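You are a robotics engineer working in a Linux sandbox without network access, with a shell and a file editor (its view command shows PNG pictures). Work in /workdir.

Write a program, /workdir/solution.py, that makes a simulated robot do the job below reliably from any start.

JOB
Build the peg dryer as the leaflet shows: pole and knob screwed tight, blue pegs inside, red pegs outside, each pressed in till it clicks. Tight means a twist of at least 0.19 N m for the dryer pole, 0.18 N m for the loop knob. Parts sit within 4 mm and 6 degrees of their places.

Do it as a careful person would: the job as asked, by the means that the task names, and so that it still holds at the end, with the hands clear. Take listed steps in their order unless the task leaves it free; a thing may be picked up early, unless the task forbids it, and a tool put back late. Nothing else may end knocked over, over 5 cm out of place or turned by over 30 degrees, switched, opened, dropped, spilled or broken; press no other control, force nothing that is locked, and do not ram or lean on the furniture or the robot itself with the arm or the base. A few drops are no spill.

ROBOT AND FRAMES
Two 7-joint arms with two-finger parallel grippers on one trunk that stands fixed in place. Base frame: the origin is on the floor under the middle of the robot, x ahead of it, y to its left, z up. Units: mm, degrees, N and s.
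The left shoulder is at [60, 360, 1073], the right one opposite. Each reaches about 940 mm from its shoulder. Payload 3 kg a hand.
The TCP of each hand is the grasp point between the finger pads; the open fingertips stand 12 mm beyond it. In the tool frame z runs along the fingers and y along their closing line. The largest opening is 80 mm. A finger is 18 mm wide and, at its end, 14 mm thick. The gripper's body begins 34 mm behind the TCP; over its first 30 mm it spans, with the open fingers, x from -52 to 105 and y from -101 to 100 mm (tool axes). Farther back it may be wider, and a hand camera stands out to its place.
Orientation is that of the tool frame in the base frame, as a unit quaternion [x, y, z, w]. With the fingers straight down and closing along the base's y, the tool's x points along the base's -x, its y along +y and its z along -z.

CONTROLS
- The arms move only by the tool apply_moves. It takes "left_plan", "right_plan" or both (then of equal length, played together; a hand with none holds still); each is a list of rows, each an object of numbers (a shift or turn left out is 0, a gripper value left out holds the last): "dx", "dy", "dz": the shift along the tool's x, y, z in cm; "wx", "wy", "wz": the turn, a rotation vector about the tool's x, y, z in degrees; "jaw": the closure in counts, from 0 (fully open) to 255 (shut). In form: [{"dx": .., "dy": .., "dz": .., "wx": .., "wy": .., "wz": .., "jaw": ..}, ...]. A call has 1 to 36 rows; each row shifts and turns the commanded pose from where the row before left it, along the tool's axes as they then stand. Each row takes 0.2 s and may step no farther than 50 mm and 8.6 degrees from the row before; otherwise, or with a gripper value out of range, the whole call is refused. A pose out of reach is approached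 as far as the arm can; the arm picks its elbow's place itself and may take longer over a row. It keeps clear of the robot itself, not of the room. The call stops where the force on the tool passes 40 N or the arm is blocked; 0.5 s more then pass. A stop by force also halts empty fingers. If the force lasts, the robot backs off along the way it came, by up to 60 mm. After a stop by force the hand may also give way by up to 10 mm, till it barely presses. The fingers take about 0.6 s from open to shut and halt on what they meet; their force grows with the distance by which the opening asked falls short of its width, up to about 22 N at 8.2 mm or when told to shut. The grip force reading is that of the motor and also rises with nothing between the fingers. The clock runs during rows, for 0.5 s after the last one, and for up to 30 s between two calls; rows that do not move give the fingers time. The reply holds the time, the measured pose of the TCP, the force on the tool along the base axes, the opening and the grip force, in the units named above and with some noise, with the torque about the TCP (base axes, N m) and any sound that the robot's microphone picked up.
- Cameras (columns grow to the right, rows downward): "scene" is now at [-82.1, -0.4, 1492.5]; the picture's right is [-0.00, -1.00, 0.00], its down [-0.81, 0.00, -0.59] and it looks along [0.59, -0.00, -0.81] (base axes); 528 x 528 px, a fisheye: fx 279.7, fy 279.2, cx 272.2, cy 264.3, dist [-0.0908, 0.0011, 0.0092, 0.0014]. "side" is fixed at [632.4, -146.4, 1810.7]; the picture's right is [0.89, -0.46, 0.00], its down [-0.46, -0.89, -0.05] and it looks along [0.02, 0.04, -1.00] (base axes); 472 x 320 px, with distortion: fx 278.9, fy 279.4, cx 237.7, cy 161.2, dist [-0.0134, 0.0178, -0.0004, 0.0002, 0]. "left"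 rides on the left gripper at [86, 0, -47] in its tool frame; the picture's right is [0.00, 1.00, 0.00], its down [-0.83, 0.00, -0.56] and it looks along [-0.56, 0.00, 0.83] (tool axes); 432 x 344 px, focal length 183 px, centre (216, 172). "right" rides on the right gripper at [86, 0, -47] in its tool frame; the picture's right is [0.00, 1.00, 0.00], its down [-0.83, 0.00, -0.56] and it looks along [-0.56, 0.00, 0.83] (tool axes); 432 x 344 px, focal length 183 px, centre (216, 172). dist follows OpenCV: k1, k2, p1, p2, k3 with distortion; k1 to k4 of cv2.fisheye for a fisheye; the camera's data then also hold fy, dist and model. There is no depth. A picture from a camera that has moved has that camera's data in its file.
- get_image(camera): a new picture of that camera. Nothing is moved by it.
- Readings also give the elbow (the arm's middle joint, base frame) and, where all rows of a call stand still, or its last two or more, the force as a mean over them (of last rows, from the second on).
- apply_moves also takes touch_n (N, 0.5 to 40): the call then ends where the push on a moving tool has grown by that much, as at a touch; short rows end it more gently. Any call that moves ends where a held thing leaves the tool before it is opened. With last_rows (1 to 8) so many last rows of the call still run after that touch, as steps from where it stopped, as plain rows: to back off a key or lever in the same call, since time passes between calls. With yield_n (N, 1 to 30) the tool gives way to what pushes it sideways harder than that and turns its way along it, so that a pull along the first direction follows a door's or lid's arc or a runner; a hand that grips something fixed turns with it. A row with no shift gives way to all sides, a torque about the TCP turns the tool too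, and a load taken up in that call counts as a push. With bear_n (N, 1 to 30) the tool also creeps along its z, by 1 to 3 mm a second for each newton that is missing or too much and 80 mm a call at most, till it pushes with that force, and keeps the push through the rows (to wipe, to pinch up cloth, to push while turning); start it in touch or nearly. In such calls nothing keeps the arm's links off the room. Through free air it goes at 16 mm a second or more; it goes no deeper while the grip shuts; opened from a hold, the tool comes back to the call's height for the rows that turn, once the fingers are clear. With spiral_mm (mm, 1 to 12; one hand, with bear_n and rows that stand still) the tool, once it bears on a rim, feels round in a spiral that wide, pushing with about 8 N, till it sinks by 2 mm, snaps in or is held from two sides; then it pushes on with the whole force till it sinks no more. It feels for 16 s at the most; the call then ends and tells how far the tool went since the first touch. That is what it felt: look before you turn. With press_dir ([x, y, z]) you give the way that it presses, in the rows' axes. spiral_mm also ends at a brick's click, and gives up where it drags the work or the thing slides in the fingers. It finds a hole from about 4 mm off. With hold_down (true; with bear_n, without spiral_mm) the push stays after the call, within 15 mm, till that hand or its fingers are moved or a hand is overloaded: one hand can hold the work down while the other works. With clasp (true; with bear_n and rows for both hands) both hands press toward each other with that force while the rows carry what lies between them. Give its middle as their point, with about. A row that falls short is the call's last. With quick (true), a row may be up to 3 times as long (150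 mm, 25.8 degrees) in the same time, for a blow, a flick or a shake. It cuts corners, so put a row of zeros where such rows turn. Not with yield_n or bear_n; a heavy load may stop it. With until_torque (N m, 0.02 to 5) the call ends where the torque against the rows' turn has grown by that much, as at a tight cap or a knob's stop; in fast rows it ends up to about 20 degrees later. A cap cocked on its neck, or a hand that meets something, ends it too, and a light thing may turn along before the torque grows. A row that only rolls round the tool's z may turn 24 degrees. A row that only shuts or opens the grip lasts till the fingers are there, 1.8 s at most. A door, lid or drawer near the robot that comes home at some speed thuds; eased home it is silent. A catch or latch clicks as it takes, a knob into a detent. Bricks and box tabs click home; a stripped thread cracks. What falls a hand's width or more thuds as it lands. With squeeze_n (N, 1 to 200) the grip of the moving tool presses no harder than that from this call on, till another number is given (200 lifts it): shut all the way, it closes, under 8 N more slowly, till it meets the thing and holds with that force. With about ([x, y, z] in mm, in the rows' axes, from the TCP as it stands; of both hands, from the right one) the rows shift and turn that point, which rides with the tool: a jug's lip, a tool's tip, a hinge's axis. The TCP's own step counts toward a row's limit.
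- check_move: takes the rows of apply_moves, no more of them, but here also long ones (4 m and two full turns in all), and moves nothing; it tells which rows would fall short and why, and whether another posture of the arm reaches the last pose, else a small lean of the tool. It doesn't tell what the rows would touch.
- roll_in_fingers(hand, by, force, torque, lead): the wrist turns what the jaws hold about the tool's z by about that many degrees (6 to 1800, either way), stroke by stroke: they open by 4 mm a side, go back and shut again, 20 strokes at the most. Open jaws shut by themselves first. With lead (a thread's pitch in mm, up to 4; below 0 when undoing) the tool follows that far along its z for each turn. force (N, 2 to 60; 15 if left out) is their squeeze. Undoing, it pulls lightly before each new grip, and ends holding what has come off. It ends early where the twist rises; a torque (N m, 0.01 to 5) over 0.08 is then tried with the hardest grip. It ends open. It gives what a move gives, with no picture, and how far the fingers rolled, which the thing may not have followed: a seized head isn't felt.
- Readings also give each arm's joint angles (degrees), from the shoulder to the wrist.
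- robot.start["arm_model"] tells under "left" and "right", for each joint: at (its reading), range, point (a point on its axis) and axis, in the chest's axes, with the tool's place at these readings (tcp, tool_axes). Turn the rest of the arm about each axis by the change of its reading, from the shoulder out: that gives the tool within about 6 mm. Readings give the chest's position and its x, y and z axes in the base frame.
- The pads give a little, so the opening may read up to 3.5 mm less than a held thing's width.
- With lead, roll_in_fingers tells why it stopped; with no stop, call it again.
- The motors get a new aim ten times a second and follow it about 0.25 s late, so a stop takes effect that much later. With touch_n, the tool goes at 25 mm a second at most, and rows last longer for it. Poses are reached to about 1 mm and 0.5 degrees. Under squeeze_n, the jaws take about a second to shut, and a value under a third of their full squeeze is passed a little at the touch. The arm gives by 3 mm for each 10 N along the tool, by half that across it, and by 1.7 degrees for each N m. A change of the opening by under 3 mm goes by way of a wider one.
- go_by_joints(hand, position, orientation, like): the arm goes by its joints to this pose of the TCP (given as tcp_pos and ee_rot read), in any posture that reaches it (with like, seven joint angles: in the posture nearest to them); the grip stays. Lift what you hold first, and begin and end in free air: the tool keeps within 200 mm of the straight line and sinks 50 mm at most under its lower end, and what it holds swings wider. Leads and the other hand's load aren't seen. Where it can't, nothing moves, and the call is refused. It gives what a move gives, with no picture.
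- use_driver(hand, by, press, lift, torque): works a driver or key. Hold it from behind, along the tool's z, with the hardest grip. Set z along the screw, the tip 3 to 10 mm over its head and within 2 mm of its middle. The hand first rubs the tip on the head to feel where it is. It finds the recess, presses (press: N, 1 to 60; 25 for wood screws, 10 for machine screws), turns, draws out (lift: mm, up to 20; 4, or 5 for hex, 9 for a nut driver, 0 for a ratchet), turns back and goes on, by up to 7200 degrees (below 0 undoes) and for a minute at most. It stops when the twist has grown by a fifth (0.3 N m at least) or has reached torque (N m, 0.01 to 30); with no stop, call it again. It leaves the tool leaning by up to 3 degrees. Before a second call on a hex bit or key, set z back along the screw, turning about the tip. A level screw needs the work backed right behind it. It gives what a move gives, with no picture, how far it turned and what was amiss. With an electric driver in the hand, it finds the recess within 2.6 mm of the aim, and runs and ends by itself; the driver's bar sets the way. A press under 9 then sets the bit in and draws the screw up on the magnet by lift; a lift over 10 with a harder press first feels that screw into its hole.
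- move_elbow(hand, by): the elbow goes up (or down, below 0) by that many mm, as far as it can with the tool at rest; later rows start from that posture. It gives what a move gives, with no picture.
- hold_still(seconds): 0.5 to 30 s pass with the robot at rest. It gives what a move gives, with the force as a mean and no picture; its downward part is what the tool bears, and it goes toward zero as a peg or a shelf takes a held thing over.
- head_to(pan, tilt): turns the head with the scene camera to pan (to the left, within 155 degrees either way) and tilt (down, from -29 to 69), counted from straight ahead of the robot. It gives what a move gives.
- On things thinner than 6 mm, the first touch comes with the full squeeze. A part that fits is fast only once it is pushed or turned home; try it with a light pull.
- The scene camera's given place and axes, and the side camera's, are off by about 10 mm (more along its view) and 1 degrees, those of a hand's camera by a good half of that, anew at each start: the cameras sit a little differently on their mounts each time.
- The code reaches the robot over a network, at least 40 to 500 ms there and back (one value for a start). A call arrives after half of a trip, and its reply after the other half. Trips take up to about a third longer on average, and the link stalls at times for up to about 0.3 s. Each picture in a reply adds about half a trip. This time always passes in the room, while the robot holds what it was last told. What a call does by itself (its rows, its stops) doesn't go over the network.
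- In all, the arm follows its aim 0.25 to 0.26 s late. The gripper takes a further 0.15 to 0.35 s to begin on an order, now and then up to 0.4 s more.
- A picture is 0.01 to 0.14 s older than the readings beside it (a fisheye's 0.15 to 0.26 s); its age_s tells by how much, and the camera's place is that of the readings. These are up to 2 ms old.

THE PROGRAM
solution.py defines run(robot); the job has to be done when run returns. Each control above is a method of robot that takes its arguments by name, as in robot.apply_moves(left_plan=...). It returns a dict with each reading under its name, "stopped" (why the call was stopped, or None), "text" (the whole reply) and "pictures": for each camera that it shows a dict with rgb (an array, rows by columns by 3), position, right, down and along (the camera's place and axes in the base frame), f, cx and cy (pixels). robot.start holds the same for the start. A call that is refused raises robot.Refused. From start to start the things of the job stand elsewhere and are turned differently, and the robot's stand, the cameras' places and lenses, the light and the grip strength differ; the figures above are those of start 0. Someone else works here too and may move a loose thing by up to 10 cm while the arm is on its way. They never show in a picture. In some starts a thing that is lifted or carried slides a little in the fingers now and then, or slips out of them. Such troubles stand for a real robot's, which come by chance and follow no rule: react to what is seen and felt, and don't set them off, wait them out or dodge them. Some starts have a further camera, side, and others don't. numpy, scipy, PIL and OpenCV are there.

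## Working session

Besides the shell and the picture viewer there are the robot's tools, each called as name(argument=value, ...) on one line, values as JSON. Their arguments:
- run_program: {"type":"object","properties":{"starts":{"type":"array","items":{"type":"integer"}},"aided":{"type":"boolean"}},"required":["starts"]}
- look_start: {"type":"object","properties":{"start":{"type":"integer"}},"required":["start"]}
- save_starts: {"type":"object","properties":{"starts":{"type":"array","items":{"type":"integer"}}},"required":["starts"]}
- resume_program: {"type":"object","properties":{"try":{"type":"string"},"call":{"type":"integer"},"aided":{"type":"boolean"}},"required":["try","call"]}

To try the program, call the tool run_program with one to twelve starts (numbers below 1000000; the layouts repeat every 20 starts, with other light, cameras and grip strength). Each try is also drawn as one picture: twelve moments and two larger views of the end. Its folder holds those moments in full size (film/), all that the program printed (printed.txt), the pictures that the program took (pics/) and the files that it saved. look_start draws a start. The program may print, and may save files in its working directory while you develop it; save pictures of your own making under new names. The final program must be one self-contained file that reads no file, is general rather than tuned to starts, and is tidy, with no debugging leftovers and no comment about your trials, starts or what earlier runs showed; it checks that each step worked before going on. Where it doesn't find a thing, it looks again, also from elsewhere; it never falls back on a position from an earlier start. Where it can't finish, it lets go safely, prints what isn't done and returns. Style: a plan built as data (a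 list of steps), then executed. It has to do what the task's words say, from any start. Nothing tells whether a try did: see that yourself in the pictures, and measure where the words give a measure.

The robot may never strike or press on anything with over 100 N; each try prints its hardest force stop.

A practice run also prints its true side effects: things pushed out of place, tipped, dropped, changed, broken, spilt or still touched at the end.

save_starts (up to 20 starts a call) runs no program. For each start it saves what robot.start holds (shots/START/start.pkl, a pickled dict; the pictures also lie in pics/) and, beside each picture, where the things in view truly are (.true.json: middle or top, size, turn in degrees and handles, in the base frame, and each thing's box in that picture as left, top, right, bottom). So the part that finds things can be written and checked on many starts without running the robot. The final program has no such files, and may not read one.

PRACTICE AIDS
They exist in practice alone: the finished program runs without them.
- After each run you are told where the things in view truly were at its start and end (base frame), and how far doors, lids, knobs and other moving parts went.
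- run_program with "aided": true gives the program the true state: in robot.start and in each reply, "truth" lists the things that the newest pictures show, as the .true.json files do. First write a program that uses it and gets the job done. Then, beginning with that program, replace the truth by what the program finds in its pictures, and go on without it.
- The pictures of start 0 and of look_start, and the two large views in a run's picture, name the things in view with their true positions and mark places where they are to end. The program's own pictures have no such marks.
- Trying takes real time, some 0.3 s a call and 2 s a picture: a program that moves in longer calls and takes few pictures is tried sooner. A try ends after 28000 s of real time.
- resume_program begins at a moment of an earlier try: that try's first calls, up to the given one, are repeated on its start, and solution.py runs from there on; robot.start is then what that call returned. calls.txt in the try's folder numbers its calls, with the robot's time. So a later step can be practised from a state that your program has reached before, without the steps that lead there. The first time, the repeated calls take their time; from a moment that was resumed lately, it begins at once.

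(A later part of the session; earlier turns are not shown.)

run_program(starts=[2,3,4,5], aided=true)

```text
start 2: the program ran to its end; ended at 1148 s after 564 calls; force stops 0; side effects: none; picture: runs/018_start2/film.png
truly, at the start (base frame, mm): weighted foot middle [742.0, -25.0, 767.0], turned -90.0 degrees; drip dish middle [802.0, -250.0, 758.0], turned -90.0 degrees; square hub middle [613.0, 140.0, 760.0], turned -90.0 degrees; lock disc middle [613.0, 235.0, 753.0], turned -90.0 degrees; dryer arm middle [700.0, 255.0, 766.0], turned -90.0 degrees; dryer arm middle [752.0, 255.0, 766.0], turned -90.0 degrees; dryer arm middle [804.0, 255.0, 766.0], turned -90.0 degrees; dryer arm middle [856.0, 255.0, 766.0], turned -90.0 degrees; dryer pole middle [811.0, -400.0, 855.0], turned -90.0 degrees; loop knob middle [613.0, 325.0, 770.0], turned -90.0 degrees; fork peg middle [604.0, -357.0, 790.0], turned -90.0 degrees; fork peg middle [649.0, -357.0, 790.0], turned -90.0 degrees; fork peg middle [604.0, -267.0, 790.0], turned -90.0 degrees; fork peg middle [649.0, -222.0, 790.0], turned -90.0 degrees; fork peg middle [604.0, -312.0, 790.0], turned -90.0 degrees; fork peg middle [649.0, -312.0, 790.0], turned -90.0 degrees
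truly, at the end (base frame, mm): weighted foot middle [662.0, -30.0, 767.0], turned 170.0 degrees; drip dish middle [663.0, -30.0, 772.0], turned 170.0 degrees; square hub middle [662.0, -31.0, 922.0], turned -119.0 degrees; lock disc middle [662.0, -30.0, 949.0], turned -108.0 degrees; dryer arm middle [725.0, -67.0, 930.0], turned -29.0 degrees; dryer arm middle [598.0, 5.0, 931.0], turned 151.0 degrees; dryer arm middle [698.0, 34.0, 930.0], turned 61.0 degrees; dryer arm middle [626.0, -94.0, 930.0], turned -119.0 degrees; dryer pole middle [662.0, -30.0, 870.0], turned -145.0 degrees; loop knob middle [662.0, -30.0, 975.0], turned 8.0 degrees; fork peg middle [626.0, -94.0, 924.0], turned -43.0 degrees; fork peg middle [603.0, -134.0, 924.0], turned -89.0 degrees; fork peg middle [598.0, 5.0, 924.0], turned -90.0 degrees; fork peg middle [766.0, -89.0, 924.0], turned -89.0 degrees; fork peg middle [698.0, 34.0, 924.0], turned -134.0 degrees; fork peg middle [720.0, 74.0, 924.0], turned -119.0 degrees
1 -21.2 915.8 150.9   0.3] a3[670.8 -14.  915.4  59.7   0.3] a4[ 652.9  -46.6  915.5 -119.8    0.4] dc[662.1 -29.2 944.1 123.9   1. ] kb[663.1 -29.8 953.3  84.6   1.8] (est-true [ 0.2  0.4 -0.8] tilt 0)
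  #555 t1128 R7 [603.7, -135.2, 1018.9] yaw 90 tilt 0.4 F [-0.5, 0.2, -0.2] T [0.0, 0.02, 0.01] w 18.8 q7 -53.6 
  #556 look right
    load scan 0.69 [-2.   1.   1.5] {'red ': 0.55}  hold-anchor [-0.22  0.04 -0.17  0.04  1.21 -0.  ] (est-true [-0.3  0.1  0.2] tilt 1) 0.4s
    dryer 0.8s table 748.51 {'foot': 0.63, 'dish': 0.74, 'pole': 0.89, 'hub': 0.91, 'arm': 0.83, 'disc': 0.86} ft[662.3 -30.2] dh[663.  -29.5] pe[662.3 -29.6] hb[661.7 -29.9 910.5 -28.1   1. ] a1[678.1 -39.3 915.8 -28.5   0.9] a2[646.1 -21.1 915.8 150.8   0.2] a3[670.8 -13.8 915.4  58.7   0.3] a4[ 652.9  -46.4  915.6 -119.8    0.3] dc[662.2 -29.1 944.2 124.2   1. ] kb[663.2 -29.7 953.3  84.9   1.9] (est-true [ 0.3  0.4 -0.8] tilt 0)
  #557 t1132 R2 [603.0, -133.9, 1016.0] yaw 90 tilt 0.8 F [0.4, 1.0, 0.4] T [-0.04, 0.02, -0.01] w 18.8 q7 -53.5 
  #558 t1133 R2 [603.0, -133.9, 1016.1] yaw 90 tilt 0.8 F [-0.1, 0.0, -0.1] T [-0.03, 0.0, 0.01] w 18.8 q7 -53.5 
  #559 t1134 R2 [601.6, -134.5, 1015.9] yaw 90 tilt 0.9 F [0.3, -0.5, 0.4] T [0.01, 0.05, -0.01] w 18.8 q7 -53.7 
  #560 t1139 R21 TOUCH [602.9, -135.1, 957.6] yaw 90 tilt 0.8 F [-0.3, 1.4, 1.3] T [-0.01, 0.1, 0.0] w 18.8 q7 -50.1 >> heard: snap
    lowered red peg on arm 4 off [ 0.19 -0.57 -1.29] in tool [ 0.59 -0.19]
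  #561 t1141 R1 [602.9, -135.2, 957.6] yaw 90 tilt 0.8 F [0.6, 0.4, 0.5] T [0.0, 0.01, 0.0] w 33.6 q7 -50.1 
  #562 t1143 R6 [602.6, -135.5, 1015.9] yaw 90 tilt 0.8 F [-0.5, -0.6, 0.0] T [-0.02, 0.03, -0.03] w 33.6 q7 -54.4 
  #563 look right
    dryer 0.4s table 748.51 {'foot': 0.66, 'dish': 0.68, 'pole': 0.89, 'hub': 0.97, 'arm': 0.92, 'disc': 0.93} ft[662.3 -30.2] dh[663.1 -29.5] pe[662.4 -29.5] hb[661.7 -29.7 910.5 -27.8   1. ] a1[678.2 -39.1 915.8 -28.7   0.9] a2[646.  -20.9 915.9 150.5   0.4] a3[670.7 -13.6 915.5  59.    0.4] a4[ 653.   -46.1  915.5 -119.4    0.3] dc[662.  -29.  944.  124.5   0.8] kb[663.1 -29.6 953.3  85.2   1.8] (est-true [ 0.4  0.5 -0.8] tilt 0)
    seated red peg on arm 4 True score 0.84 [0. 0. 0. 0. 0. 0.] (est-true [ 0.2  0.  -0.5] tilt 0)
done: press in the red peg on arm 4
== STEP 24 take the hands away (call 563, t 1143, cpu 108)
  #564 t1148 R14 [467.5, -400.4, 1048.4] yaw -0 tilt 0.2 F [-0.3, 1.0, -0.6] T [0.03, 0.02, -0.01] w 33.6 q7 -27.1 
done: take the hands away
== END t 1148 cpu 108

start 3: the program ran to its end; ended at 388 s after 226 calls; force stops 0; side effects: dryer arm is still touched; picture: runs/018_start3/film.png
truly, at the start (base frame, mm): weighted foot middle [750.0, -40.0, 767.0], turned -92.0 degrees; drip dish middle [804.0, -266.0, 758.0], turned -92.0 degrees; square hub middle [625.0, 129.0, 760.0], turned -92.0 degrees; lock disc middle [627.0, 224.0, 753.0], turned -92.0 degrees; dryer arm middle [715.0, 241.0, 766.0], turned -92.0 degrees; dryer arm middle [767.0, 240.0, 766.0], turned -92.0 degrees; dryer arm middle [819.0, 238.0, 766.0], turned -92.0 degrees; dryer arm middle [871.0, 237.0, 766.0], turned -92.0 degrees; dryer pole middle [810.0, -417.0, 855.0], turned -92.0 degrees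; loop knob middle [630.0, 314.0, 770.0], turned -92.0 degrees; fork peg middle [604.0, -368.0, 790.0], turned -92.0 degrees; fork peg middle [649.0, -370.0, 790.0], turned -92.0 degrees; fork peg middle [606.0, -278.0, 790.0], turned -92.0 degrees; fork peg middle [652.0, -235.0, 790.0], turned -92.0 degrees; fork peg middle [605.0, -323.0, 790.0], turned -92.0 degrees; fork peg middle [650.0, -325.0, 790.0], turned -92.0 degrees
truly, at the end (base frame, mm): weighted foot middle [660.0, -33.0, 767.0], turned 151.0 degrees; drip dish middle [660.0, -33.0, 772.0], turned 151.0 degrees; square hub middle [660.0, -34.0, 922.0], turned -109.0 degrees; lock disc middle [627.0, 224.0, 753.0], turned -92.0 degrees; dryer arm middle [716.0, 241.0, 952.0], turned -91.0 degrees; dryer arm middle [767.0, 240.0, 766.0], turned -92.0 degrees; dryer arm middle [819.0, 238.0, 766.0], turned -92.0 degrees; dryer arm middle [871.0, 237.0, 766.0], turned -92.0 degrees; dryer pole middle [660.0, -33.0, 870.0], turned -165.0 degrees; loop knob middle [630.0, 314.0, 770.0], turned -92.0 degrees; fork peg middle [603.0, -368.0, 790.0], turned -92.0 degrees; fork peg middle [648.0, -370.0, 790.0], turned -92.0 degrees; fork peg middle [606.0, -278.0, 790.0], turned -92.0 degrees; fork peg middle [652.0, -235.0, 790.0], turned -92.0 degrees; fork peg middle [605.0, -323.0, 790.0], turned -92.0 degrees; fork peg middle [650.0, -325.0, 790.0], turned -92.0 degrees
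0.99, 'dish': 0.81, 'pole': 0.86, 'hub': 0.95} ft[659.7 -33.8] dh[659.5 -33.5] pe[659.9 -33.6] hb[659.8 -34.2 911.5 -19.1   0.3] (est-true [-0.1 -0.6  0.2] tilt 0)
    seated hub True score 0.87 [0. 0. 0. 0. 0. 0.] (est-true [-0.2 -0.2  0.5] tilt 0)
done: put the hub on
== STEP 8 put arm 1 in (call 214, t 367, cpu 51)
  #215 t373 L18 [712.4, 278.1, 843.2] yaw -91 tilt 0.4 F [-0.3, -0.3, 0.1] T [0.04, 0.02, -0.01] w 37.9 q7 -113.2 
  #216 look left
    locate arm moved 0.33 score 0.95 {'arm': 1.0} [716.16 296.11 752.39 -91.51] (est-true [-0.3  0.1  0.9] tilt 0)
  #217 t377 L16 [715.5, 277.1, 781.9] yaw -91 tilt 0.3 F [0.0, -0.8, 0.3] T [-0.01, -0.04, -0.02] w 37.9 q7 -114.6 
  #218 look left
    locate arm moved 0.19 score 0.91 {'arm': 1.0} [716.16 296.11 752.57 -91.49] (est-true [-0.3  0.1  1.1] tilt 0)
  #219 t378 L1 [715.5, 277.0, 782.0] yaw -91 tilt 0.4 F [-0.2, 0.2, 0.4] T [0.02, -0.01, -0.04] w 21.1 q7 -114.6 
  #220 t381 L8 [715.7, 278.5, 818.2] yaw -91 tilt 0.3 F [-0.3, -0.6, -1.8] T [-0.01, -0.03, 0.02] w 21.1 q7 -113.9 
  #221 look left
    load scan 0.83 [0. 0. 0.] {'arm': 0.93}  hold-anchor [-0.07 -0.18  0.17 -0.09 -0.2  -0.32] (est-true [-0.2 -0.5  0.3] tilt 0) 0.2s
put arm 1 in: there is no way to bring the arm 1 to its place
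  #222 t382 L4 [716.2, 277.6, 847.7] yaw -91 tilt 0.3 F [-0.3, -0.7, -0.1] T [0.01, 0.0, 0.01] w 21.1 q7 -113.0 
put arm 1 in: there is no way to bring the arm 1 to its place
  #223 t384 L4 [716.1, 277.3, 875.9] yaw -91 tilt 0.3 F [0.3, -0.1, -0.7] T [0.04, 0.0, 0.01] w 21.1 q7 -112.2 
put arm 1 in: there is no way to bring the arm 1 to its place
  #224 t386 L4 [716.2, 277.3, 907.7] yaw -91 tilt 0.3 F [0.0, -0.2, -0.4] T [0.01, 0.0, 0.03] w 21.1 q7 -110.7 
put arm 1 in: there is no way to bring the arm 1 to its place
  #225 t387 L4 [717.6, 278.1, 937.3] yaw -91 tilt 0.3 F [-0.7, 0.3, -0.6] T [0.0, -0.03, -0.02] w 21.1 q7 -109.8 
put arm 1 in: there is no way to bring the arm 1 to its place
  #226 t388 L4 [716.7, 276.9, 967.9] yaw -91 tilt 0.3 F [0.5, 0.2, -0.2] T [0.0, -0.02, 0.01] w 21.1 q7 -108.7 
Not done: put arm 1 in; put arm 2 in; put arm 3 in; put arm 4 in; lay the disc on; screw the knob on; tighten the knob; measure the arms; press in the blue peg on arm 1; press in the blue peg on arm 2; press in the blue peg on arm 3; press in the blue peg on arm 4; press in the red peg on arm 1; press in the red peg on arm 2; press in the red peg on arm 3; press in the red peg on arm 4; take the hands away
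== END t 388 cpu 52

start 4: the program ran to its end; ended at 573 s after 334 calls; force stops 0; side effects: dryer nut is still touched; picture: runs/018_start4/film.png
truly, at the start (base frame, mm): weighted foot middle [760.0, -20.0, 767.0], turned -90.0 degrees; drip dish middle [820.0, -245.0, 758.0], turned -90.0 degrees; square hub middle [630.0, 145.0, 760.0], turned -90.0 degrees; lock disc middle [630.0, 240.0, 753.0], turned -90.0 degrees; dryer arm middle [717.0, 260.0, 766.0], turned -90.0 degrees; dryer arm middle [769.0, 260.0, 766.0], turned -90.0 degrees; dryer arm middle [821.0, 260.0, 766.0], turned -90.0 degrees; dryer arm middle [873.0, 260.0, 766.0], turned -90.0 degrees; dryer pole middle [830.0, -395.0, 855.0], turned -90.0 degrees; loop knob middle [630.0, 330.0, 770.0], turned -90.0 degrees; fork peg middle [622.0, -352.0, 790.0], turned -90.0 degrees; fork peg middle [667.0, -352.0, 790.0], turned -90.0 degrees; fork peg middle [622.0, -262.0, 790.0], turned -90.0 degrees; fork peg middle [667.0, -217.0, 790.0], turned -90.0 degrees; fork peg middle [622.0, -307.0, 790.0], turned -90.0 degrees; fork peg middle [667.0, -307.0, 790.0], turned -90.0 degrees
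truly, at the end (base frame, mm): weighted foot middle [661.0, -31.0, 767.0], turned -101.0 degrees; drip dish middle [661.0, -30.0, 772.0], turned -98.0 degrees; square hub middle [661.0, -31.0, 922.0], turned -110.0 degrees; lock disc middle [661.0, -30.0, 950.0], turned -75.0 degrees; dryer arm middle [730.0, -56.0, 928.0], turned -20.0 degrees; dryer arm middle [593.0, -6.0, 928.0], turned 160.0 degrees; dryer arm middle [686.0, 38.0, 928.0], turned 70.0 degrees; dryer arm middle [637.0, -100.0, 928.0], turned -110.0 degrees; dryer pole middle [661.0, -31.0, 870.0], turned 102.0 degrees; loop knob middle [629.0, 330.0, 951.0], turned -90.0 degrees; fork peg middle [622.0, -352.0, 790.0], turned -90.0 degrees; fork peg middle [667.0, -352.0, 790.0], turned -90.0 degrees; fork peg middle [623.0, -262.0, 790.0], turned -90.0 degrees; fork peg middle [668.0, -217.0, 790.0], turned -90.0 degrees; fork peg middle [622.0, -307.0, 790.0], turned -90.0 degrees; fork peg middle [667.0, -307.0, 790.0], turned -90.0 degrees
 a1[677.7 -37.7 916.1 -19.5   3.3] a2[644.8 -25.1 916.1 160.3   3. ] a3[667.7 -14.3 916.   70.4   3. ] a4[ 655.4  -47.6  916.2 -109.6    3.3] dc[661.2 -30.6 945.2 -75.5   0.3] (est-true [ 0.2  0.4 -0.7] tilt 0)
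    seated disc True score 0.91 [ 0.   0.  -0.5  0.   0.   0. ] (est-true [ 0.2 -0.6 -0.2] tilt 0)
done: lay the disc on
== STEP 13 screw the knob on (call 322, t 552, cpu 74)
  #323 t557 L15 [628.7, 329.7, 823.9] yaw -90 tilt 0.3 F [-0.5, 0.4, 0.0] T [-0.01, 0.02, 0.0] w 50.1 q7 -52.9 
  #324 look left
    locate knob moved 0.33 score 0.98 {'knob': 0.9} [630.03 330.01 748.67  89.73] (est-true [0.  0.  0.1] tilt 0)
  #325 t561 L16 [629.5, 330.6, 763.9] yaw -90 tilt 0.3 F [-0.2, -0.5, -0.3] T [-0.01, 0.02, 0.01] w 50.1 q7 -50.5 
  #326 look left
    locate knob moved 0.03 score 0.80 {'knob': 0.79} [630.04 329.98 748.67  90.32] (est-true [ 0.  -0.   0.1] tilt 0)
  #327 t563 L1 [629.7, 330.7, 764.1] yaw -90 tilt 0.3 F [0.9, -0.1, 0.1] T [0.0, 0.02, -0.02] w 29.5 q7 -50.8 
  #328 t565 L8 [629.1, 330.1, 793.9] yaw -90 tilt 0.3 F [0.6, -0.6, -0.2] T [-0.01, 0.01, 0.02] w 29.5 q7 -52.0 
  #329 look left
    load scan 0.78 [ 1. -2.  3.] {'knob': 0.53} SLID hold-anchor [-0. -0.  0.  0.  0.  0.] (est-true [-0.2  2.9  3.3] tilt 0) 0.2s
screw the knob on: there is no way to bring the knob to its place
  #330 t567 L4 [629.4, 330.4, 824.0] yaw -90 tilt 0.3 F [0.2, 1.1, -0.5] T [-0.04, 0.02, 0.02] w 29.5 q7 -54.0 
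screw the knob on: there is no way to bring the knob to its place
  #331 t568 L4 [629.2, 330.8, 853.3] yaw -90 tilt 0.3 F [-0.6, -0.4, 0.3] T [-0.03, -0.03, -0.04] w 29.5 q7 -56.0 
screw the knob on: there is no way to bring the knob to its place
  #332 t570 L4 [629.3, 330.9, 883.9] yaw -90 tilt 0.3 F [0.1, 0.1, 0.3] T [-0.01, 0.03, -0.03] w 29.5 q7 -57.6 
screw the knob on: there is no way to bring the knob to its place
  #333 t571 L4 [630.0, 330.8, 913.6] yaw -90 tilt 0.3 F [0.5, -0.2, 0.2] T [0.01, 0.04, 0.02] w 29.5 q7 -59.6 
screw the knob on: there is no way to bring the knob to its place
  #334 t573 L4 [628.9, 330.7, 943.8] yaw -90 tilt 0.3 F [0.1, 0.2, 0.5] T [-0.04, 0.0, -0.02] w 29.5 q7 -61.2 
Not done: screw the knob on; tighten the knob; measure the arms; press in the blue peg on arm 1; press in the blue peg on arm 2; press in the blue peg on arm 3; press in the blue peg on arm 4; press in the red peg on arm 1; press in the red peg on arm 2; press in the red peg on arm 3; press in the red peg on arm 4; take the hands away
== END t 573 cpu 75

start 5: the program ran to its end; ended at 1318 s after 689 calls; force stops 1, the hardest at 40 N; side effects: none; picture: runs/018_start5/film.png
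truly, at the start (base frame, mm): weighted foot middle [763.0, -32.0, 767.0], turned -89.0 degrees; drip dish middle [827.0, -256.0, 758.0], turned -89.0 degrees; square hub middle [629.0, 130.0, 760.0], turned -89.0 degrees; lock disc middle [628.0, 225.0, 753.0], turned -89.0 degrees; dryer arm middle [714.0, 247.0, 766.0], turned -89.0 degrees; dryer arm middle [766.0, 248.0, 766.0], turned -89.0 degrees; dryer arm middle [818.0, 249.0, 766.0], turned -89.0 degrees; dryer arm middle [870.0, 250.0, 766.0], turned -89.0 degrees; dryer pole middle [841.0, -406.0, 855.0], turned -89.0 degrees; loop knob middle [626.0, 315.0, 770.0], turned -89.0 degrees; fork peg middle [632.0, -367.0, 790.0], turned -89.0 degrees; fork peg middle [677.0, -367.0, 790.0], turned -89.0 degrees; fork peg middle [630.0, -277.0, 790.0], turned -89.0 degrees; fork peg middle [674.0, -232.0, 790.0], turned -89.0 degrees; fork peg middle [631.0, -322.0, 790.0], turned -89.0 degrees; fork peg middle [676.0, -322.0, 790.0], turned -89.0 degrees
truly, at the end (base frame, mm): weighted foot middle [664.0, -35.0, 767.0], turned -120.0 degrees; drip dish middle [664.0, -35.0, 772.0], turned -118.0 degrees; square hub middle [664.0, -36.0, 922.0], turned -120.0 degrees; lock disc middle [664.0, -36.0, 949.0], turned -105.0 degrees; dryer arm middle [727.0, -73.0, 930.0], turned -30.0 degrees; dryer arm middle [600.0, 0.0, 930.0], turned 151.0 degrees; dryer arm middle [699.0, 28.0, 930.0], turned 62.0 degrees; dryer arm middle [627.0, -100.0, 931.0], turned -120.0 degrees; dryer pole middle [664.0, -35.0, 870.0], turned -59.0 degrees; loop knob middle [664.0, -35.0, 975.0], turned 9.0 degrees; fork peg middle [627.0, -100.0, 924.0], turned -59.0 degrees; fork peg middle [720.0, 69.0, 924.0], turned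 17.0 degrees; fork peg middle [600.0, 0.0, 924.0], turned 122.0 degrees; fork peg middle [767.0, -95.0, 924.0], turned -89.0 degrees; fork peg middle [699.0, 28.0, 924.0], turned -27.0 degrees; fork peg middle [604.0, -139.0, 924.0], turned -59.0 degrees
] tilt 0) 0.4s
    dryer 0.6s table 749.01 {'foot': 0.65, 'dish': 0.8, 'pole': 0.95, 'hub': 0.9, 'arm': 0.99, 'disc': 0.9} ft[663.3 -36. ] dh[663.9 -35.2] pe[663.5 -36. ] hb[663.4 -36.2 910.9 -30.    0.3] a1[679.4 -45.3 915.8 -27.3   0.7] a2[648.1 -26.7 916.  150.5   0.3] a3[672.8 -20.4 915.7  61.6   0.3] a4[ 654.1  -52.1  916.  -120.4    0.1] dc[664.1 -36.  944.3 139.1   0.9] kb[665.1 -35.5 953.7  99.9   1.1] (est-true [-0.5 -0.9 -0.5] tilt 0)
  #678 t1296 R2 [603.2, -138.8, 1016.0] yaw 30 tilt 0.1 F [0.5, -1.3, -0.2] T [0.01, -0.01, 0.0] w 18.9 q7 -29.6 
  #679 t1298 R2 [603.2, -138.7, 1016.1] yaw 30 tilt 0.1 F [0.1, 0.1, -0.2] T [0.01, 0.0, -0.02] w 18.9 q7 -29.6 
  #680 t1299 R2 [604.2, -138.7, 1016.7] yaw 30 tilt 0.1 F [0.6, 0.1, -0.6] T [0.0, -0.02, 0.03] w 18.9 q7 -29.6 
  #681 t1304 R21 TOUCH [605.3, -139.3, 970.2] yaw 30 tilt 0.1 F [-1.6, 0.5, -0.2] T [-0.01, 0.06, 0.0] w 18.9 q7 -32.2 
  #682 t1305 R2 [606.4, -139.0, 971.5] yaw 30 tilt 0.2 F [-1.1, 0.6, -0.7] T [0.04, 0.07, -0.02] w 18.9 q7 -32.2 
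  #683 t1306 R2 [605.3, -139.5, 971.5] yaw 30 tilt 0.1 F [-0.4, -0.7, -0.8] T [0.0, -0.01, 0.03] w 18.9 q7 -32.1 
  #684 t1308 R2 [605.3, -139.4, 971.5] yaw 30 tilt 0.1 F [-0.2, -0.7, 0.4] T [0.02, -0.02, -0.02] w 18.9 q7 -32.1 
  #685 t1310 R7 TOUCH [604.6, -139.1, 958.7] yaw 30 tilt 0.1 F [-1.3, -0.9, 0.3] T [-0.02, 0.02, 0.05] w 18.9 q7 -32.8 >> heard: snap
    lowered red peg on arm 4 off [ 0.79 -0.11  0.19] in tool [-0.63 -0.49]
  #686 t1311 R1 [604.6, -139.0, 958.8] yaw 30 tilt 0.1 F [0.3, 0.4, -0.2] T [-0.02, 0.03, 0.02] w 33.9 q7 -32.8 
  #687 t1314 R7 [603.1, -140.1, 1017.9] yaw 30 tilt 0.1 F [-0.3, 0.2, -0.8] T [0.02, -0.02, 0.04] w 33.9 q7 -29.8 
  #688 look right
    dryer 0.5s table 749.01 {'foot': 0.68, 'dish': 0.74, 'pole': 0.95, 'hub': 0.91, 'arm': 0.97, 'disc': 0.94} ft[663.1 -35.9] dh[663.8 -34.9] pe[663.4 -35.7] hb[663.3 -35.9 910.8 -29.7   0.5] a1[679.4 -44.8 915.7 -28.3   1. ] a2[647.9 -26.6 916.  150.9   0.3] a3[672.7 -20.1 915.7  61.9   0.2] a4[ 654.1  -51.8  915.9 -120.     0.2] dc[664.1 -35.9 944.2 139.3   0.9] kb[665.1 -35.3 953.7 100.1   1.2] (est-true [-0.6 -0.7 -0.5] tilt 0)
    seated red peg on arm 4 True score 0.86 [0. 0. 0. 0. 0. 0.] (est-true [-0.3 -0.4 -0.3] tilt 0)
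done: press in the red peg on arm 4
== STEP 24 take the hands away (call 688, t 1314, cpu 113)
  #689 t1318 R10 [471.9, -396.7, 1047.1] yaw 0 tilt 0.2 F [0.4, -0.3, 0.0] T [0.02, -0.03, 0.01] w 33.9 q7 -31.5 
done: take the hands away
== END t 1318 cpu 113
```

```bash
cd /workdir; for r in runs/018*; do echo $r; grep -v '^ ' $r/printed.txt | cut -c1-200; done
```

```text
runs/018_start2
== STEP 0 find the parts on the left (call 2, t 4, cpu 0)
done: find the parts on the left
== STEP 1 find the parts on the right (call 18, t 49, cpu 22)
done: find the parts on the right
== STEP 2 stand the foot within reach (call 39, t 104, cpu 38)
done: stand the foot within reach
== STEP 3 lay the dish on the foot (call 55, t 139, cpu 40)
done: lay the dish on the foot
== STEP 4 screw the pole on (call 73, t 172, cpu 42)
done: screw the pole on
== STEP 5 tighten the pole (call 115, t 266, cpu 45)
pole tightened with 0.33 N m
done: tighten the pole
== STEP 6 measure the pole (call 154, t 322, cpu 46)
done: measure the pole
== STEP 7 put the hub on (call 161, t 340, cpu 48)
done: put the hub on
== STEP 8 put arm 1 in (call 179, t 377, cpu 51)
done: put arm 1 in
== STEP 9 put arm 2 in (call 197, t 412, cpu 54)
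done: put arm 2 in
== STEP 10 put arm 3 in (call 216, t 449, cpu 57)
done: put arm 3 in
== STEP 11 put arm 4 in (call 235, t 487, cpu 60)
done: put arm 4 in
== STEP 12 lay the disc on (call 264, t 547, cpu 64)
done: lay the disc on
== STEP 13 screw the knob on (call 282, t 583, cpu 68)
done: screw the knob on
== STEP 14 tighten the knob (call 350, t 738, cpu 72)
knob tightened with 0.30 N m
done: tighten the knob
== STEP 15 measure the arms (call 393, t 794, cpu 72)
done: measure the arms
== STEP 16 press in the blue peg on arm 1 (call 400, t 812, cpu 77)
done: press in the blue peg on arm 1
== STEP 17 press in the blue peg on arm 2 (call 419, t 854, cpu 81)
done: press in the blue peg on arm 2
== STEP 18 press in the blue peg on arm 3 (call 441, t 896, cpu 85)
done: press in the blue peg on arm 3
== STEP 19 press in the blue peg on arm 4 (call 457, t 933, cpu 89)
done: press in the blue peg on arm 4
== STEP 20 press in the red peg on arm 1 (call 478, t 975, cpu 93)
done: press in the red peg on arm 1
== STEP 21 press in the red peg on arm 2 (call 499, t 1016, cpu 97)
done: press in the red peg on arm 2
== STEP 22 press in the red peg on arm 3 (call 524, t 1062, cpu 100)
done: press in the red peg on arm 3
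== STEP 23 press in the red peg on arm 4 (call 545, t 1105, cpu 104)
done: press in the red peg on arm 4
== STEP 24 take the hands away (call 563, t 1143, cpu 108)
done: take the hands away
== END t 1148 cpu 108
runs/018_start3
== STEP 0 find the parts on the left (call 2, t 4, cpu 0)
done: find the parts on the left
== STEP 1 find the parts on the right (call 18, t 44, cpu 21)
done: find the parts on the right
== STEP 2 stand the foot within reach (call 35, t 86, cpu 38)
done: stand the foot within reach
== STEP 3 lay the dish on the foot (call 51, t 117, cpu 40)
done: lay the dish on the foot
== STEP 4 screw the pole on (call 69, t 145, cpu 43)
done: screw the pole on
== STEP 5 tighten the pole (call 109, t 222, cpu 46)
pole tightened with 0.40 N m
done: tighten the pole
== STEP 6 measure the pole (call 186, t 316, cpu 47)
done: measure the pole
== STEP 7 put the hub on (call 193, t 332, cpu 49)
done: put the hub on
== STEP 8 put arm 1 in (call 214, t 367, cpu 51)
put arm 1 in: there is no way to bring the arm 1 to its place
put arm 1 in: there is no way to bring the arm 1 to its place
put arm 1 in: there is no way to bring the arm 1 to its place
put arm 1 in: there is no way to bring the arm 1 to its place
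put arm 1 in: there is no way to bring the arm 1 to its place
Not done: put arm 1 in; put arm 2 in; put arm 3 in; put arm 4 in; lay the disc on; screw the knob on; tighten the knob; measure the arms; press in the blue peg on arm 1; press in the blue peg on arm 2
== END t 388 cpu 52
runs/018_start4
== STEP 0 find the parts on the left (call 2, t 4, cpu 0)
done: find the parts on the left
== STEP 1 find the parts on the right (call 18, t 44, cpu 22)
done: find the parts on the right
== STEP 2 stand the foot within reach (call 35, t 84, cpu 36)
done: stand the foot within reach
== STEP 3 lay the dish on the foot (call 49, t 112, cpu 38)
done: lay the dish on the foot
== STEP 4 screw the pole on (call 66, t 138, cpu 41)
screw the pole on: the part slipped out of the fingers
screw the pole on: the pole does not go in
done: screw the pole on
== STEP 5 tighten the pole (call 168, t 301, cpu 51)
pole tightened with 0.32 N m
done: tighten the pole
== STEP 6 measure the pole (call 199, t 337, cpu 51)
done: measure the pole
== STEP 7 put the hub on (call 206, t 353, cpu 53)
done: put the hub on
== STEP 8 put arm 1 in (call 224, t 385, cpu 56)
done: put arm 1 in
== STEP 9 put arm 2 in (call 240, t 412, cpu 59)
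done: put arm 2 in
== STEP 10 put arm 3 in (call 258, t 441, cpu 62)
done: put arm 3 in
== STEP 11 put arm 4 in (call 277, t 474, cpu 65)
done: put arm 4 in
== STEP 12 lay the disc on (call 306, t 523, cpu 70)
done: lay the disc on
== STEP 13 screw the knob on (call 322, t 552, cpu 74)
screw the knob on: there is no way to bring the knob to its place
screw the knob on: there is no way to bring the knob to its place
screw the knob on: there is no way to bring the knob to its place
screw the knob on: there is no way to bring the knob to its place
screw the knob on: there is no way to bring the knob to its place
Not done: screw the knob on; tighten the knob; measure the arms; press in the blue peg on arm 1; press in the blue peg on arm 2; press in the blue peg on arm 3; press in the blue peg on arm 4; press i
== END t 573 cpu 75
runs/018_start5
== STEP 0 find the parts on the left (call 2, t 4, cpu 0)
done: find the parts on the left
== STEP 1 find the parts on the right (call 18, t 50, cpu 22)
done: find the parts on the right
== STEP 2 stand the foot within reach (call 35, t 97, cpu 38)
done: stand the foot within reach
== STEP 3 lay the dish on the foot (call 49, t 131, cpu 40)
done: lay the dish on the foot
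== STEP 4 screw the pole on (call 67, t 164, cpu 43)
done: screw the pole on
== STEP 5 tighten the pole (call 107, t 254, cpu 46)
pole tightened with 0.28 N m
done: tighten the pole
== STEP 6 measure the pole (call 167, t 334, cpu 47)
done: measure the pole
== STEP 7 put the hub on (call 174, t 352, cpu 49)
done: put the hub on
== STEP 8 put arm 1 in (call 191, t 388, cpu 52)
done: put arm 1 in
== STEP 9 put arm 2 in (call 209, t 423, cpu 54)
done: put arm 2 in
== STEP 10 put arm 3 in (call 227, t 458, cpu 57)
done: put arm 3 in
== STEP 11 put arm 4 in (call 248, t 499, cpu 60)
done: put arm 4 in
== STEP 12 lay the disc on (call 283, t 566, cpu 65)
done: lay the disc on
== STEP 13 screw the knob on (call 308, t 613, cpu 69)
done: screw the knob on
== STEP 14 tighten the knob (call 368, t 755, cpu 74)
knob tightened with 0.24 N m
done: tighten the knob
== STEP 15 measure the arms (call 483, t 894, cpu 75)
done: measure the arms
== STEP 16 press in the blue peg on arm 1 (call 490, t 915, cpu 78)
done: press in the blue peg on arm 1
== STEP 17 press in the blue peg on arm 2 (call 511, t 957, cpu 82)
done: press in the blue peg on arm 2
== STEP 18 press in the blue peg on arm 3 (call 532, t 1000, cpu 86)
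press in the blue peg on arm 3: stopped in row 1 (right hand): the force on the tool passed its limit at 40 N (the readings are from after the stop); the commanded pose is now the measured one
done: press in the blue peg on arm 3
== STEP 19 press in the blue peg on arm 4 (call 559, t 1054, cpu 90)
done: press in the blue peg on arm 4
== STEP 20 press in the red peg on arm 1 (call 577, t 1093, cpu 94)
done: press in the red peg on arm 1
== STEP 21 press in the red peg on arm 2 (call 596, t 1132, cpu 97)
done: press in the red peg on arm 2
== STEP 22 press in the red peg on arm 3 (call 617, t 1173, cpu 101)
press in the red peg on arm 3: the red peg is no longer where it was
press in the red peg on arm 3: the red peg on arm 3 did not click
done: press in the red peg on arm 3
== STEP 23 press in the red peg on arm 4 (call 662, t 1264, cpu 108)
done: press in the red peg on arm 4
== STEP 24 take the hands away (call 688, t 1314, cpu 113)
done: take the hands away
== END t 1318 cpu 113
```

```bash
cd /workdir && cat > dev/lg.sh <<'EOF'
#!/bin/bash
# lg.sh run from to [cols]
awk -v a="== STEP $2 " -v b="== STEP $(( ${3:-$2} + 1 )) " 'index($0,a)==1{p=1} index($0,b)==1{p=0} p' /workdir/runs/$1/printed.txt | cut -c1-${4:-200}
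EOF
chmod +x dev/lg.sh; dev/lg.sh 018_start4 4 4 190 | head -120
```

```text
== STEP 4 screw the pole on (call 66, t 138, cpu 41)
  #67 t143 R16 [829.4, -395.8, 981.8] yaw 165 tilt 0.2 F [0.2, 0.4, 0.3] T [-0.01, 0.0, -0.02] w 33.6 q7 -157.9 
  #68 look right
    locate pole moved 0.34 score 0.77 {'pole': 0.76} [ 829.87 -394.81  757.16   -0.  ] (est-true [-0.1  0.2  0.8] tilt 0)
  #69 t147 R15 [830.1, -395.2, 921.5] yaw 165 tilt 0.2 F [0.8, 0.6, 0.5] T [-0.01, 0.0, 0.04] w 33.6 q7 -157.0 
  #70 look right
    locate pole moved 0.38 score 0.63 {'pole': 0.83} [ 829.52 -394.96  757.16   -0.  ] (est-true [-0.5  0.   0.8] tilt 0)
  #71 t148 R1 [830.1, -395.3, 921.7] yaw 165 tilt 0.2 F [0.8, -1.3, 0.3] T [0.02, -0.01, 0.0] w 11.5 q7 -157.0 
  #72 t150 R8 [830.1, -395.2, 957.1] yaw 165 tilt 0.2 F [-0.4, -0.2, -0.2] T [-0.03, -0.01, 0.02] w 11.5 q7 -157.6 
  #73 look right
    load scan 0.71 [ 0. -2.  0.] {'pole': 0.77}  hold-anchor [-0.06 -0.19 -0.04 -0.04 -0.26  0.01] (est-true [-0.9 -0.1 -0.1] tilt 0) 0.4s
  #74 t155 R13 TOUCH [661.1, -29.9, 978.8] yaw -150 tilt 0.5 F [0.0, 0.6, 0.2] T [-0.01, -0.01, 0.0] w 0.2 q7 -164.2 >> stopped in row 13 (right hand): the held thing left the tool; the comm
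screw the pole on: the part slipped out of the fingers
  #75 t156 R1 [661.3, -29.8, 979.1] yaw -150 tilt 0.4 F [-0.7, -0.4, -0.1] T [0.01, 0.01, 0.01] w 14.0 q7 -164.1 
  #76 t158 R4 [660.7, -29.4, 1009.0] yaw -150 tilt 0.4 F [-0.7, -0.2, -0.4] T [-0.02, -0.02, 0.0] w 14.0 q7 -165.0 
  #77 t164 R29 [539.3, -170.0, 1029.7] yaw 0 tilt 8.1 F [0.1, 0.2, 0.9] T [0.01, 0.03, -0.01] w 79.9 q7 21.5 
  #78 look right
  #79 t167 R7 [538.5, -340.9, 1029.6] yaw 0 tilt 8.1 F [-0.1, -0.7, 0.6] T [-0.03, -0.03, -0.01] w 79.9 q7 -2.0 
  #80 look right
    search pole 1.3s ['0.42@699,-137', '0.39@702,-135', '0.29@931,-238', '0.28@691,-143', '0.25@581,-3', '0.24@756,-90', '0.24@756,-90', '0.22@687,-147', '0.18@654,-171']
  #81 t171 R9 [619.6, -90.6, 1040.2] yaw -25 tilt 8.3 F [0.7, -0.2, 0.6] T [0.0, -0.02, 0.01] w 79.9 q7 62.9 
  #82 look right
  #83 t174 R10 [619.1, -400.2, 1010.6] yaw 25 tilt 8.2 F [-0.8, 0.5, 0.7] T [0.03, 0.04, 0.01] w 79.9 q7 -32.4 
  #84 look right
    search pole 1.5s ['0.61@706,-133', '0.41@694,-128', '0.35@755,-151', '0.35@755,-151', '0.35@693,-157', '0.34@701,-143', '0.33@701,-144', '0.33@590,16', '0.26@530,-419']
  #85 t179 R10 [706.9, -132.9, 981.5] yaw 30 tilt 0.4 F [-0.5, 0.1, -0.2] T [-0.01, -0.02, -0.01] w 34.4 q7 -0.8 
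  #86 look right
    locate pole moved 2.28 score 0.84 {'pole': 0.69} [ 705.53 -135.08  757.1     0.  ] (est-true [-2.4 -1.1  8.7] tilt 0)
  #87 t183 R15 [705.6, -134.9, 921.6] yaw 30 tilt 0.4 F [0.0, -0.5, -0.4] T [-0.03, 0.0, 0.02] w 34.4 q7 0.3 
  #88 look right
    locate pole moved 0.25 score 0.46 {'pole': 0.57} [ 705.37 -135.24  756.98    0.  ] (est-true [-2.6 -1.2  8.6] tilt 0)
  #89 t184 R1 [705.6, -134.9, 921.7] yaw 30 tilt 0.3 F [-0.3, 0.6, 0.3] T [0.03, 0.02, 0.03] w 11.6 q7 0.3 
  #90 t187 R8 [705.7, -134.7, 956.5] yaw 30 tilt 0.4 F [0.4, -0.4, -0.8] T [0.0, -0.01, -0.01] w 11.6 q7 -0.6 
  #91 look right
    load scan 0.78 [1. 1. 0.] {'pole': 0.81}  hold-anchor [ 0.11  0.09  0.55 -0.19 -0.6   0.  ] (est-true [-3.  -1.6  7.9] tilt 0) 0.3s
  #92 t193 R26 [659.3, -29.5, 977.7] yaw -150 tilt 0.5 F [-0.3, -0.1, -1.5] T [0.0, 0.02, 0.01] w 11.6 q7 -158.8 
  #93 look right
    load scan 0.78 [-5.  8.  0.] {'pole': 0.56}  hold-anchor [ 0.02 -0.02  0.24 -0.22 -0.56 -0.  ] (est-true [2.8 1.8 7.6] tilt 1) 0.4s
    dryer 0.1s table 749.12 {'foot': 0.99, 'dish': 0.77} ft[660.  -29.4] dh[659.5 -29. ] (est-true [-0.   0.6  0.6] tilt 0)
  #94 t196 R7 [659.3, -28.8, 955.3] yaw -150 tilt 0.7 F [-0.1, -0.6, -0.4] T [0.01, -0.06, -0.02] w 11.6 q7 -157.5 
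  #95 look right
    load scan 0.75 [-6.  7.  3.] {'pole': 0.65} SLID hold-anchor [ 0.  0.  0.  0. -0.  0.] (est-true [1.5 0.8 2.3] tilt 1) 0.3s
    dryer 0.1s table 749.11 {'foot': 0.97, 'dish': 0.74} ft[660.  -29.6] dh[659.5 -29.1] (est-true [0.  0.4 0.7] tilt 0)
  #96 t198 R2 [663.1, -26.9, 959.6] yaw -150 tilt 2.4 F [-0.3, -0.1, -1.1] T [-0.01, -0.01, -0.03] w 11.6 q7 -159.0 
  #97 t199 R2 [663.1, -26.9, 959.7] yaw -150 tilt 2.4 F [-0.2, 0.0, -0.8] T [0.03, -0.02, 0.01] w 11.6 q7 -158.9 
  #98 t200 R2 [663.1, -26.9, 959.6] yaw -150 tilt 2.4 F [0.9, 0.1, -0.3] T [-0.03, 0.0, -0.02] w 11.6 q7 -158.9 
  #99 t201 R8 TOUCH [663.3, -28.0, 957.9] yaw -150 tilt 2.4 F [-0.4, -0.4, -0.2] T [0.02, -0.05, 0.02] w 11.6 q7 -159.0 
  #100 t202 R2 [662.1, -28.1, 959.3] yaw -150 tilt 2.4 F [0.4, 0.2, -0.9] T [0.01, -0.04, 0.02] w 11.6 q7 -158.9 
  #101 t203 R8 TOUCH [661.8, -28.5, 958.0] yaw -150 tilt 2.4 F [0.3, 0.9, -0.8] T [0.04, 0.04, 0.01] w 11.6 q7 -158.9 
  #102 t204 R2 [663.7, -27.7, 959.2] yaw -150 tilt 2.1 F [0.6, -0.4, -0.4] T [0.02, -0.05, 0.02] w 11.6 q7 -158.9 
  #103 t205 R2 [663.7, -27.8, 959.1] yaw -150 tilt 2.1 F [0.3, 0.8, -0.3] T [0.0, -0.04, -0.05] w 11.6 q7 -158.9 
  #104 t206 R2 [663.7, -27.8, 959.1] yaw -150 tilt 2.1 F [-0.1, 0.0, -0.3] T [0.01, -0.02, 0.01] w 11.6 q7 -158.9 
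  #105 t208 R8 TOUCH [663.8, -26.7, 957.9] yaw -150 tilt 2.1 F [-0.1, -0.5, 0.9] T [0.0, -0.03, -0.01] w 11.6 q7 -158.8 
  #106 t208 R2 [663.8, -28.2, 959.3] yaw -150 tilt 2.1 F [0.3, -0.2, -0.7] T [-0.01, 0.01, -0.02] w 11.6 q7 -158.9 
  #107 t210 R8 TOUCH [663.4, -28.1, 957.8] yaw -150 tilt 2.1 F [-0.8, -0.3, -0.5] T [-0.01, -0.07, 0.02] w 11.6 q7 -158.8 
  #108 t211 R2 [662.6, -26.7, 959.5] yaw -150 tilt 2.1 F [0.2, -0.5, -1.3] T [0.03, 0.01, 0.0] w 11.6 q7 -158.8 
  #109 t212 R8 TOUCH [662.6, -26.4, 957.7] yaw -150 tilt 2.1 F [-0.2, 0.9, -0.9] T [-0.01, -0.04, -0.01] w 11.6 q7 -158.8 
  #110 t213 R2 [661.1, -28.3, 959.2] yaw -150 tilt 2.1 F [-0.5, 0.2, -1.3] T [-0.01, 0.01, 0.02] w 11.6 q7 -158.8 
  #111 t214 R8 TOUCH [661.3, -28.4, 957.9] yaw -150 tilt 2.1 F [-0.8, -0.6, -0.3] T [-0.02, -0.02, 0.02] w 11.6 q7 -158.8 
  #112 t215 R2 [664.2, -27.2, 959.1] yaw -150 tilt 2.1 F [0.8, -0.7, -1.4] T [0.0, 0.01, 0.01] w 11.6 q7 -159.0 
  #113 t216 R2 [664.2, -27.2, 959.3] yaw -150 tilt 2.1 F [0.2, 0.3, -1.3] T [0.02, -0.01, 0.01] w 11.6 q7 -159.0 
  #114 t217 R8 TOUCH [664.4, -26.4, 957.8] yaw -150 tilt 2.1 F [-0.2, 0.2, -0.5] T [0.02, -0.03, 0.02] w 11.6 q7 -159.0 
  #115 t218 R2 [662.9, -28.7, 959.1] yaw -150 tilt 2.1 F [-0.2, 0.5, -1.0] T [-0.02, -0.04, 0.0] w 11.6 q7 -159.0 
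  #116 t220 R8 TOUCH [663.2, -28.8, 958.1] yaw -150 tilt 2.1 F [-0.7, -0.4, -0.5] T [0.0, -0.01, 0.01] w 11.6 q7 -159.0 
  #117 t221 R2 [663.6, -26.4, 959.0] yaw -150 tilt 2.1 F [0.6, 0.0, -1.8] T [-0.04, 0.0, -0.05] w 11.6 q7 -159.0 
  #118 t222 R2 [663.6, -26.4, 959.0] yaw -150 tilt 2.1 F [-0.7, -1.1, -0.3] T [0.01, -0.03, 0.02] w 11.6 q7 -159.0 
  #119 t223 R2 [663.6, -26.4, 959.0] yaw -150 tilt 2.1 F [-0.3, -0.2, -0.8] T [0.02, 0.01, 0.01] w 11.6 q7 -159.0 
  #120 t224 R8 TOUCH [663.6, -26.2, 957.8] yaw -150 tilt 2.1 F [0.1, 0.4, 0.6] T [-0.05, -0.01, 0.0] w 11.6 q7 -158.9 
  #121 t225 R2 [661.7, -26.5, 959.0] yaw -150 tilt 2.1 F [-1.0, 0.1, -0.5] T [0.01, 0.01, 0.01] w 11.6 q7 -158.9 
  #122 t226 R2 [661.8, -26.6, 959.0] yaw -150 tilt 2.1 F [-0.8, -0.4, -0.5] T [-0.01, 0.02, -0.01] w 11.6 q7 -158.9 
  #123 t227 R2 [661.8, -26.6, 959.0] yaw -150 tilt 2.1 F [-0.2, 0.2, -0.3] T [0.01, 0.02, 0.01] w 11.6 q7 -158.9 
  #124 t228 R8 TOUCH [662.1, -27.1, 957.8] yaw -150 tilt 2.1 F [-0.2, -0.3, 0.0] T [-0.01, 0.0, -0.01] w 11.6 q7 -158.9 
  #125 t230 R2 [664.4, -28.1, 959.0] yaw -150 tilt 2.1 F [0.4, 0.0, -0.2] T [0.02, -0.03, 0.03] w 11.6 q7 -159.2 
  #126 t231 R8 TOUCH [664.8, -27.9, 957.8] yaw -150 tilt 2.1 F [0.7, -0.7, -0.1] T [-0.04, -0.01, -0.01] w 11.6 q7 -159.2 
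  #127 t232 R2 [661.0, -29.1, 959.5] yaw -150 tilt 2.1 F [0.6, -0.4, -0.7] T [0.03, -0.05, 0.01] w 11.6 q7 -159.0 
  #128 t233 R8 TOUCH [661.1, -28.9, 958.3] yaw -150 tilt 2.1 F [0.2, -0.5, -0.1] T [0.0, -0.04, 0.02] w 11.6 q7 -159.0 
  #129 t234 R2 [665.0, -25.8, 959.1] yaw -150 tilt 2.1 F [0.3, 0.3, -0.7] T [0.03, -0.03, 0.01] w 11.6 q7 -159.2 
  #130 t235 R2 [665.2, -26.0, 959.9] yaw -150 tilt 2.1 F [0.1, 0.2, -1.1] T [-0.01, -0.03, -0.01] w 11.6 q7 -159.3 
  #131 t236 R8 TOUCH [665.2, -26.2, 957.9] yaw -150 tilt 2.1 F [-0.5, -0.4, 0.6] T [-0.02, -0.01, 0.0] w 11.6 q7 -159.3 
  #132 t238 R2 [663.9, -29.4, 959.1] yaw -150 tilt 2.1 F [-0.8, -0.9, -0.6] T [-0.02, 0.01, -0.05] w 11.6 q7 -159.3 
  #133 t239 R8 TOUCH [663.8, -28.9, 958.1] yaw -150 tilt 2.1 F [1.1, 0.0, 0.1] T [0.01, -0.02, 0.05] w 11.6 q7 -159.3 
  #134 t240 R2 [662.2, -26.7, 959.6] yaw -150 tilt 2.1 F [-0.1, 0.7, -0.5] T [0.0, -0.02, 0.01] w 11.6 q7 -159.1 
  #135 t241 R8 TOUCH [662.5, -26.6, 957.8] yaw -150 tilt 2.1 F [-0.5, 0.7, 0.1] T [0.02, 0.0, -0.01] w 11.6 q7 -159.1 
screw the pole on: the pole does not go in
  #136 t242 R4 [661.6, -26.4, 987.7] yaw -150 tilt 2.1 F [-1.0, -0.3, -1.4] T [-0.02, 0.01, -0.02] w 11.6 q7 -160.0 
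  #137 t244 R3 [662.7, -27.7, 984.3] yaw -150 tilt 2.1 F [0.2, -0.2, -0.5] T [-0.01, 0.06, 0.01] w 11.6 q7 -160.0 
  #138 look right
    load scan 0.74 [-2.   2.  -1.5] {'pole': 0.7}  hold-anchor [ 0.3  -0.19  0.59 -0.06 -0.53  0.03] (est-true [1.4 1.  1.7] tilt 2) 0.3s
    dryer 0.1s table 749.11 {'foot': 0.98, 'dish': 0.77} ft[659.8 -29.6] dh[659.3 -29.1] (est-true [-0.2  0.4  0.7] tilt 0)
  #139 t246 R7 [662.7, -28.4, 962.6] yaw -150 tilt 1.7 F [-0.1, 1.0, -0.6] T [0.01, -0.01, -0.02] w 11.6 q7 -159.5 
  #140 look right
    load scan 0.74 [ 1.  1. -3.] {'pole': 0.69} SLID hold-anchor [ 0.  0.  0. -0. -0. -0.] (est-true [-0.1 -0.5  1.8] tilt 2) 0.3s
    dryer 0.1s table 749.10 {'foot': 0.99, 'dish': 0.73} ft[659.9 -29.6] dh[659.3 -29.1] (est-true [-0.1  0.4  0.7] tilt 0)
  #141 t248 R2 [661.4, -28.5, 960.3] yaw -150 tilt 0.6 F [0.1, 0.0, -1.1] T [0.02, 0.03, -0.03] w 11.6 q7 -158.6 
  #142 t249 R2 [662.2, -28.5, 960.7] yaw -150 tilt 0.6 F [0.3, 0.6, -1.1] T [0.0, -0.01, -0.01] w 11.6 q7 -158.7 
  #143 t251 R8 TOUCH [662.3, -28.2, 948.3] yaw -150 tilt 0.5 F [1.0, 0.1, 0.2] T [0.02, 0.01, 0.01] w 11.6 q7 -158.4 
    lowered pole off [0.16 0.06 5.26] in tool [0.22 0.03]
  #144 t259 R36 [659.9, -28.2, 947.5] yaw -60 tilt 0.3 F [1.0, -2.6, -5.4] T [0.01, 0.0, 0.0] w 11.6 q7 93.3 
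  #145 t260 R7 TOUCH [660.0, -28.5, 947.4] yaw -60 tilt 0.4 F [-0.8, -3.5, -3.9] T [0.07, 0.07, 0.03] w 11.6 q7 93.1 
  #146 t261 R1 [660.0, -28.5, 947.3] yaw -60 tilt 0.5 F [-1.0, -3.0, -3.6] T [0.09, 0.05, 0.04] w 11.6 q7 93.1 
  #147 t263 R1 [660.1, -28.6, 947.5] yaw -60 tilt 0.4 F [0.1, 0.4, 0.0] T [-0.02, -0.01, 0.04] w 27.5 q7 93.0 
  #148 t266 R14 [659.8, -27.1, 947.7] yaw -141 tilt 0.3 F [-0.4, 0.1, -0.1] T [-0.01, 0.03, -0.01] w 27.5 q7 -166.9 
  #149 t267 R2 [660.0, -29.5, 940.8] yaw -141 tilt 0.4 F [-0.2, 0.2, 0.5] T [0.01, 0.0, -0.01] w 27.5 q7 -166.5 
  #150 t268 R1 [661.3, -31.2, 940.5] yaw -141 tilt 0.4 F [2.2, -1.6, 0.3] T [0.08, 0.01, -0.01] w 11.4 q7 -166.5 
  #151 t272 R15 [661.1, -30.9, 939.4] yaw -71 tilt 0.3 F [1.1, -3.4, 0.4] T [0.03, 0.02, -0.05] w 11.4 q7 103.5 
  #152 t274 R1 [661.2, -31.0, 939.5] yaw -71 tilt 0.3 F [0.3, -0.1, -1.1] T [0.0, -0.02, -0.03] w 27.8 q7 103.4 
  #153 t277 R15 [659.6, -28.7, 939.9] yaw -141 tilt 0.4 F [0.5, 0.3, -0.9] T [0.0, 0.01, -0.03] w 27.8 q7 -167.0 
  #154 t278 R2 [659.8, -29.0, 939.7] yaw -141 tilt 0.4 F [-0.6, -0.8, -0.2] T [-0.01, -0.01, -0.02] w 27.8 q7 -166.6 
  #155 t279 R2 [659.8, -29.0, 939.7] yaw -141 tilt 0.4 F [0.4, 1.1, -0.8] T [0.02, 0.0, -0.01] w 27.8 q7 -166.6 
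  #156 t280 R2 [659.8, -29.0, 939.7] yaw -141 tilt 0.4 F [0.6, -0.5, 0.2] T [0.04, 0.03, -0.03] w 27.8 q7 -166.6 
  #157 t282 R1 [660.8, -31.1, 939.4] yaw -141 tilt 0.3 F [1.0, -4.4, 0.9] T [0.03, 0.03, -0.02] w 11.6 q7 -166.7 
  #158 t285 R15 [660.9, -31.5, 938.2] yaw -72 tilt 0.2 F [1.8, -2.7, 1.1] T [0.09, 0.03, -0.01] w 11.6 q7 103.3 
  #159 t286 R1 [660.4, -29.2, 938.1] yaw -71 tilt 0.2 F [1.1, 0.2, -0.1] T [0.01, -0.01, 0.01] w 27.6 q7 103.0 
  #160 t290 R15 [660.3, -29.0, 937.7] yaw -141 tilt 0.2 F [0.2, 0.3, 0.1] T [0.0, 0.01, 0.0] w 27.6 q7 -167.6 
  #161 t291 R2 [660.3, -29.2, 937.9] yaw -141 tilt 0.2 F [-0.3, 0.6, 0.8] T [0.01, 0.01, 0.01] w 27.6 q7 -167.2 
  #162 t292 R2 [660.3, -29.2, 937.9] yaw -141 tilt 0.2 F [0.8, -0.7, -0.1] T [0.02, 0.02, -0.01] w 27.6 q7 -167.2 
  #163 t293 R2 [660.3, -29.2, 937.9] yaw -141 tilt 0.2 F [0.6, 0.1, 0.4] T [0.01, -0.03, 0.0] w 27.6 q7 -167.2 
  #164 t294 R1 [660.8, -30.7, 937.8] yaw -141 tilt 0.3 F [4.2, -0.9, 0.3] T [0.06, -0.01, -0.01] w 11.5 q7 -167.2 
  #165 t298 R15 TOUCH [660.1, -30.5, 936.8] yaw -4 tilt 0.3 F [-1.2, -0.1, 0.1] T [0.03, -0.01, -0.04] w 11.5 q7 39.8 >> stopped in row 13 (right hand): the torque grew by the amount asked; 
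  #166 t299 R1 [660.2, -30.7, 936.9] yaw -4 tilt 0.3 F [-0.1, 0.0, -0.4] T [-0.02, -0.01, 0.02] w 33.3 q7 40.3 
```

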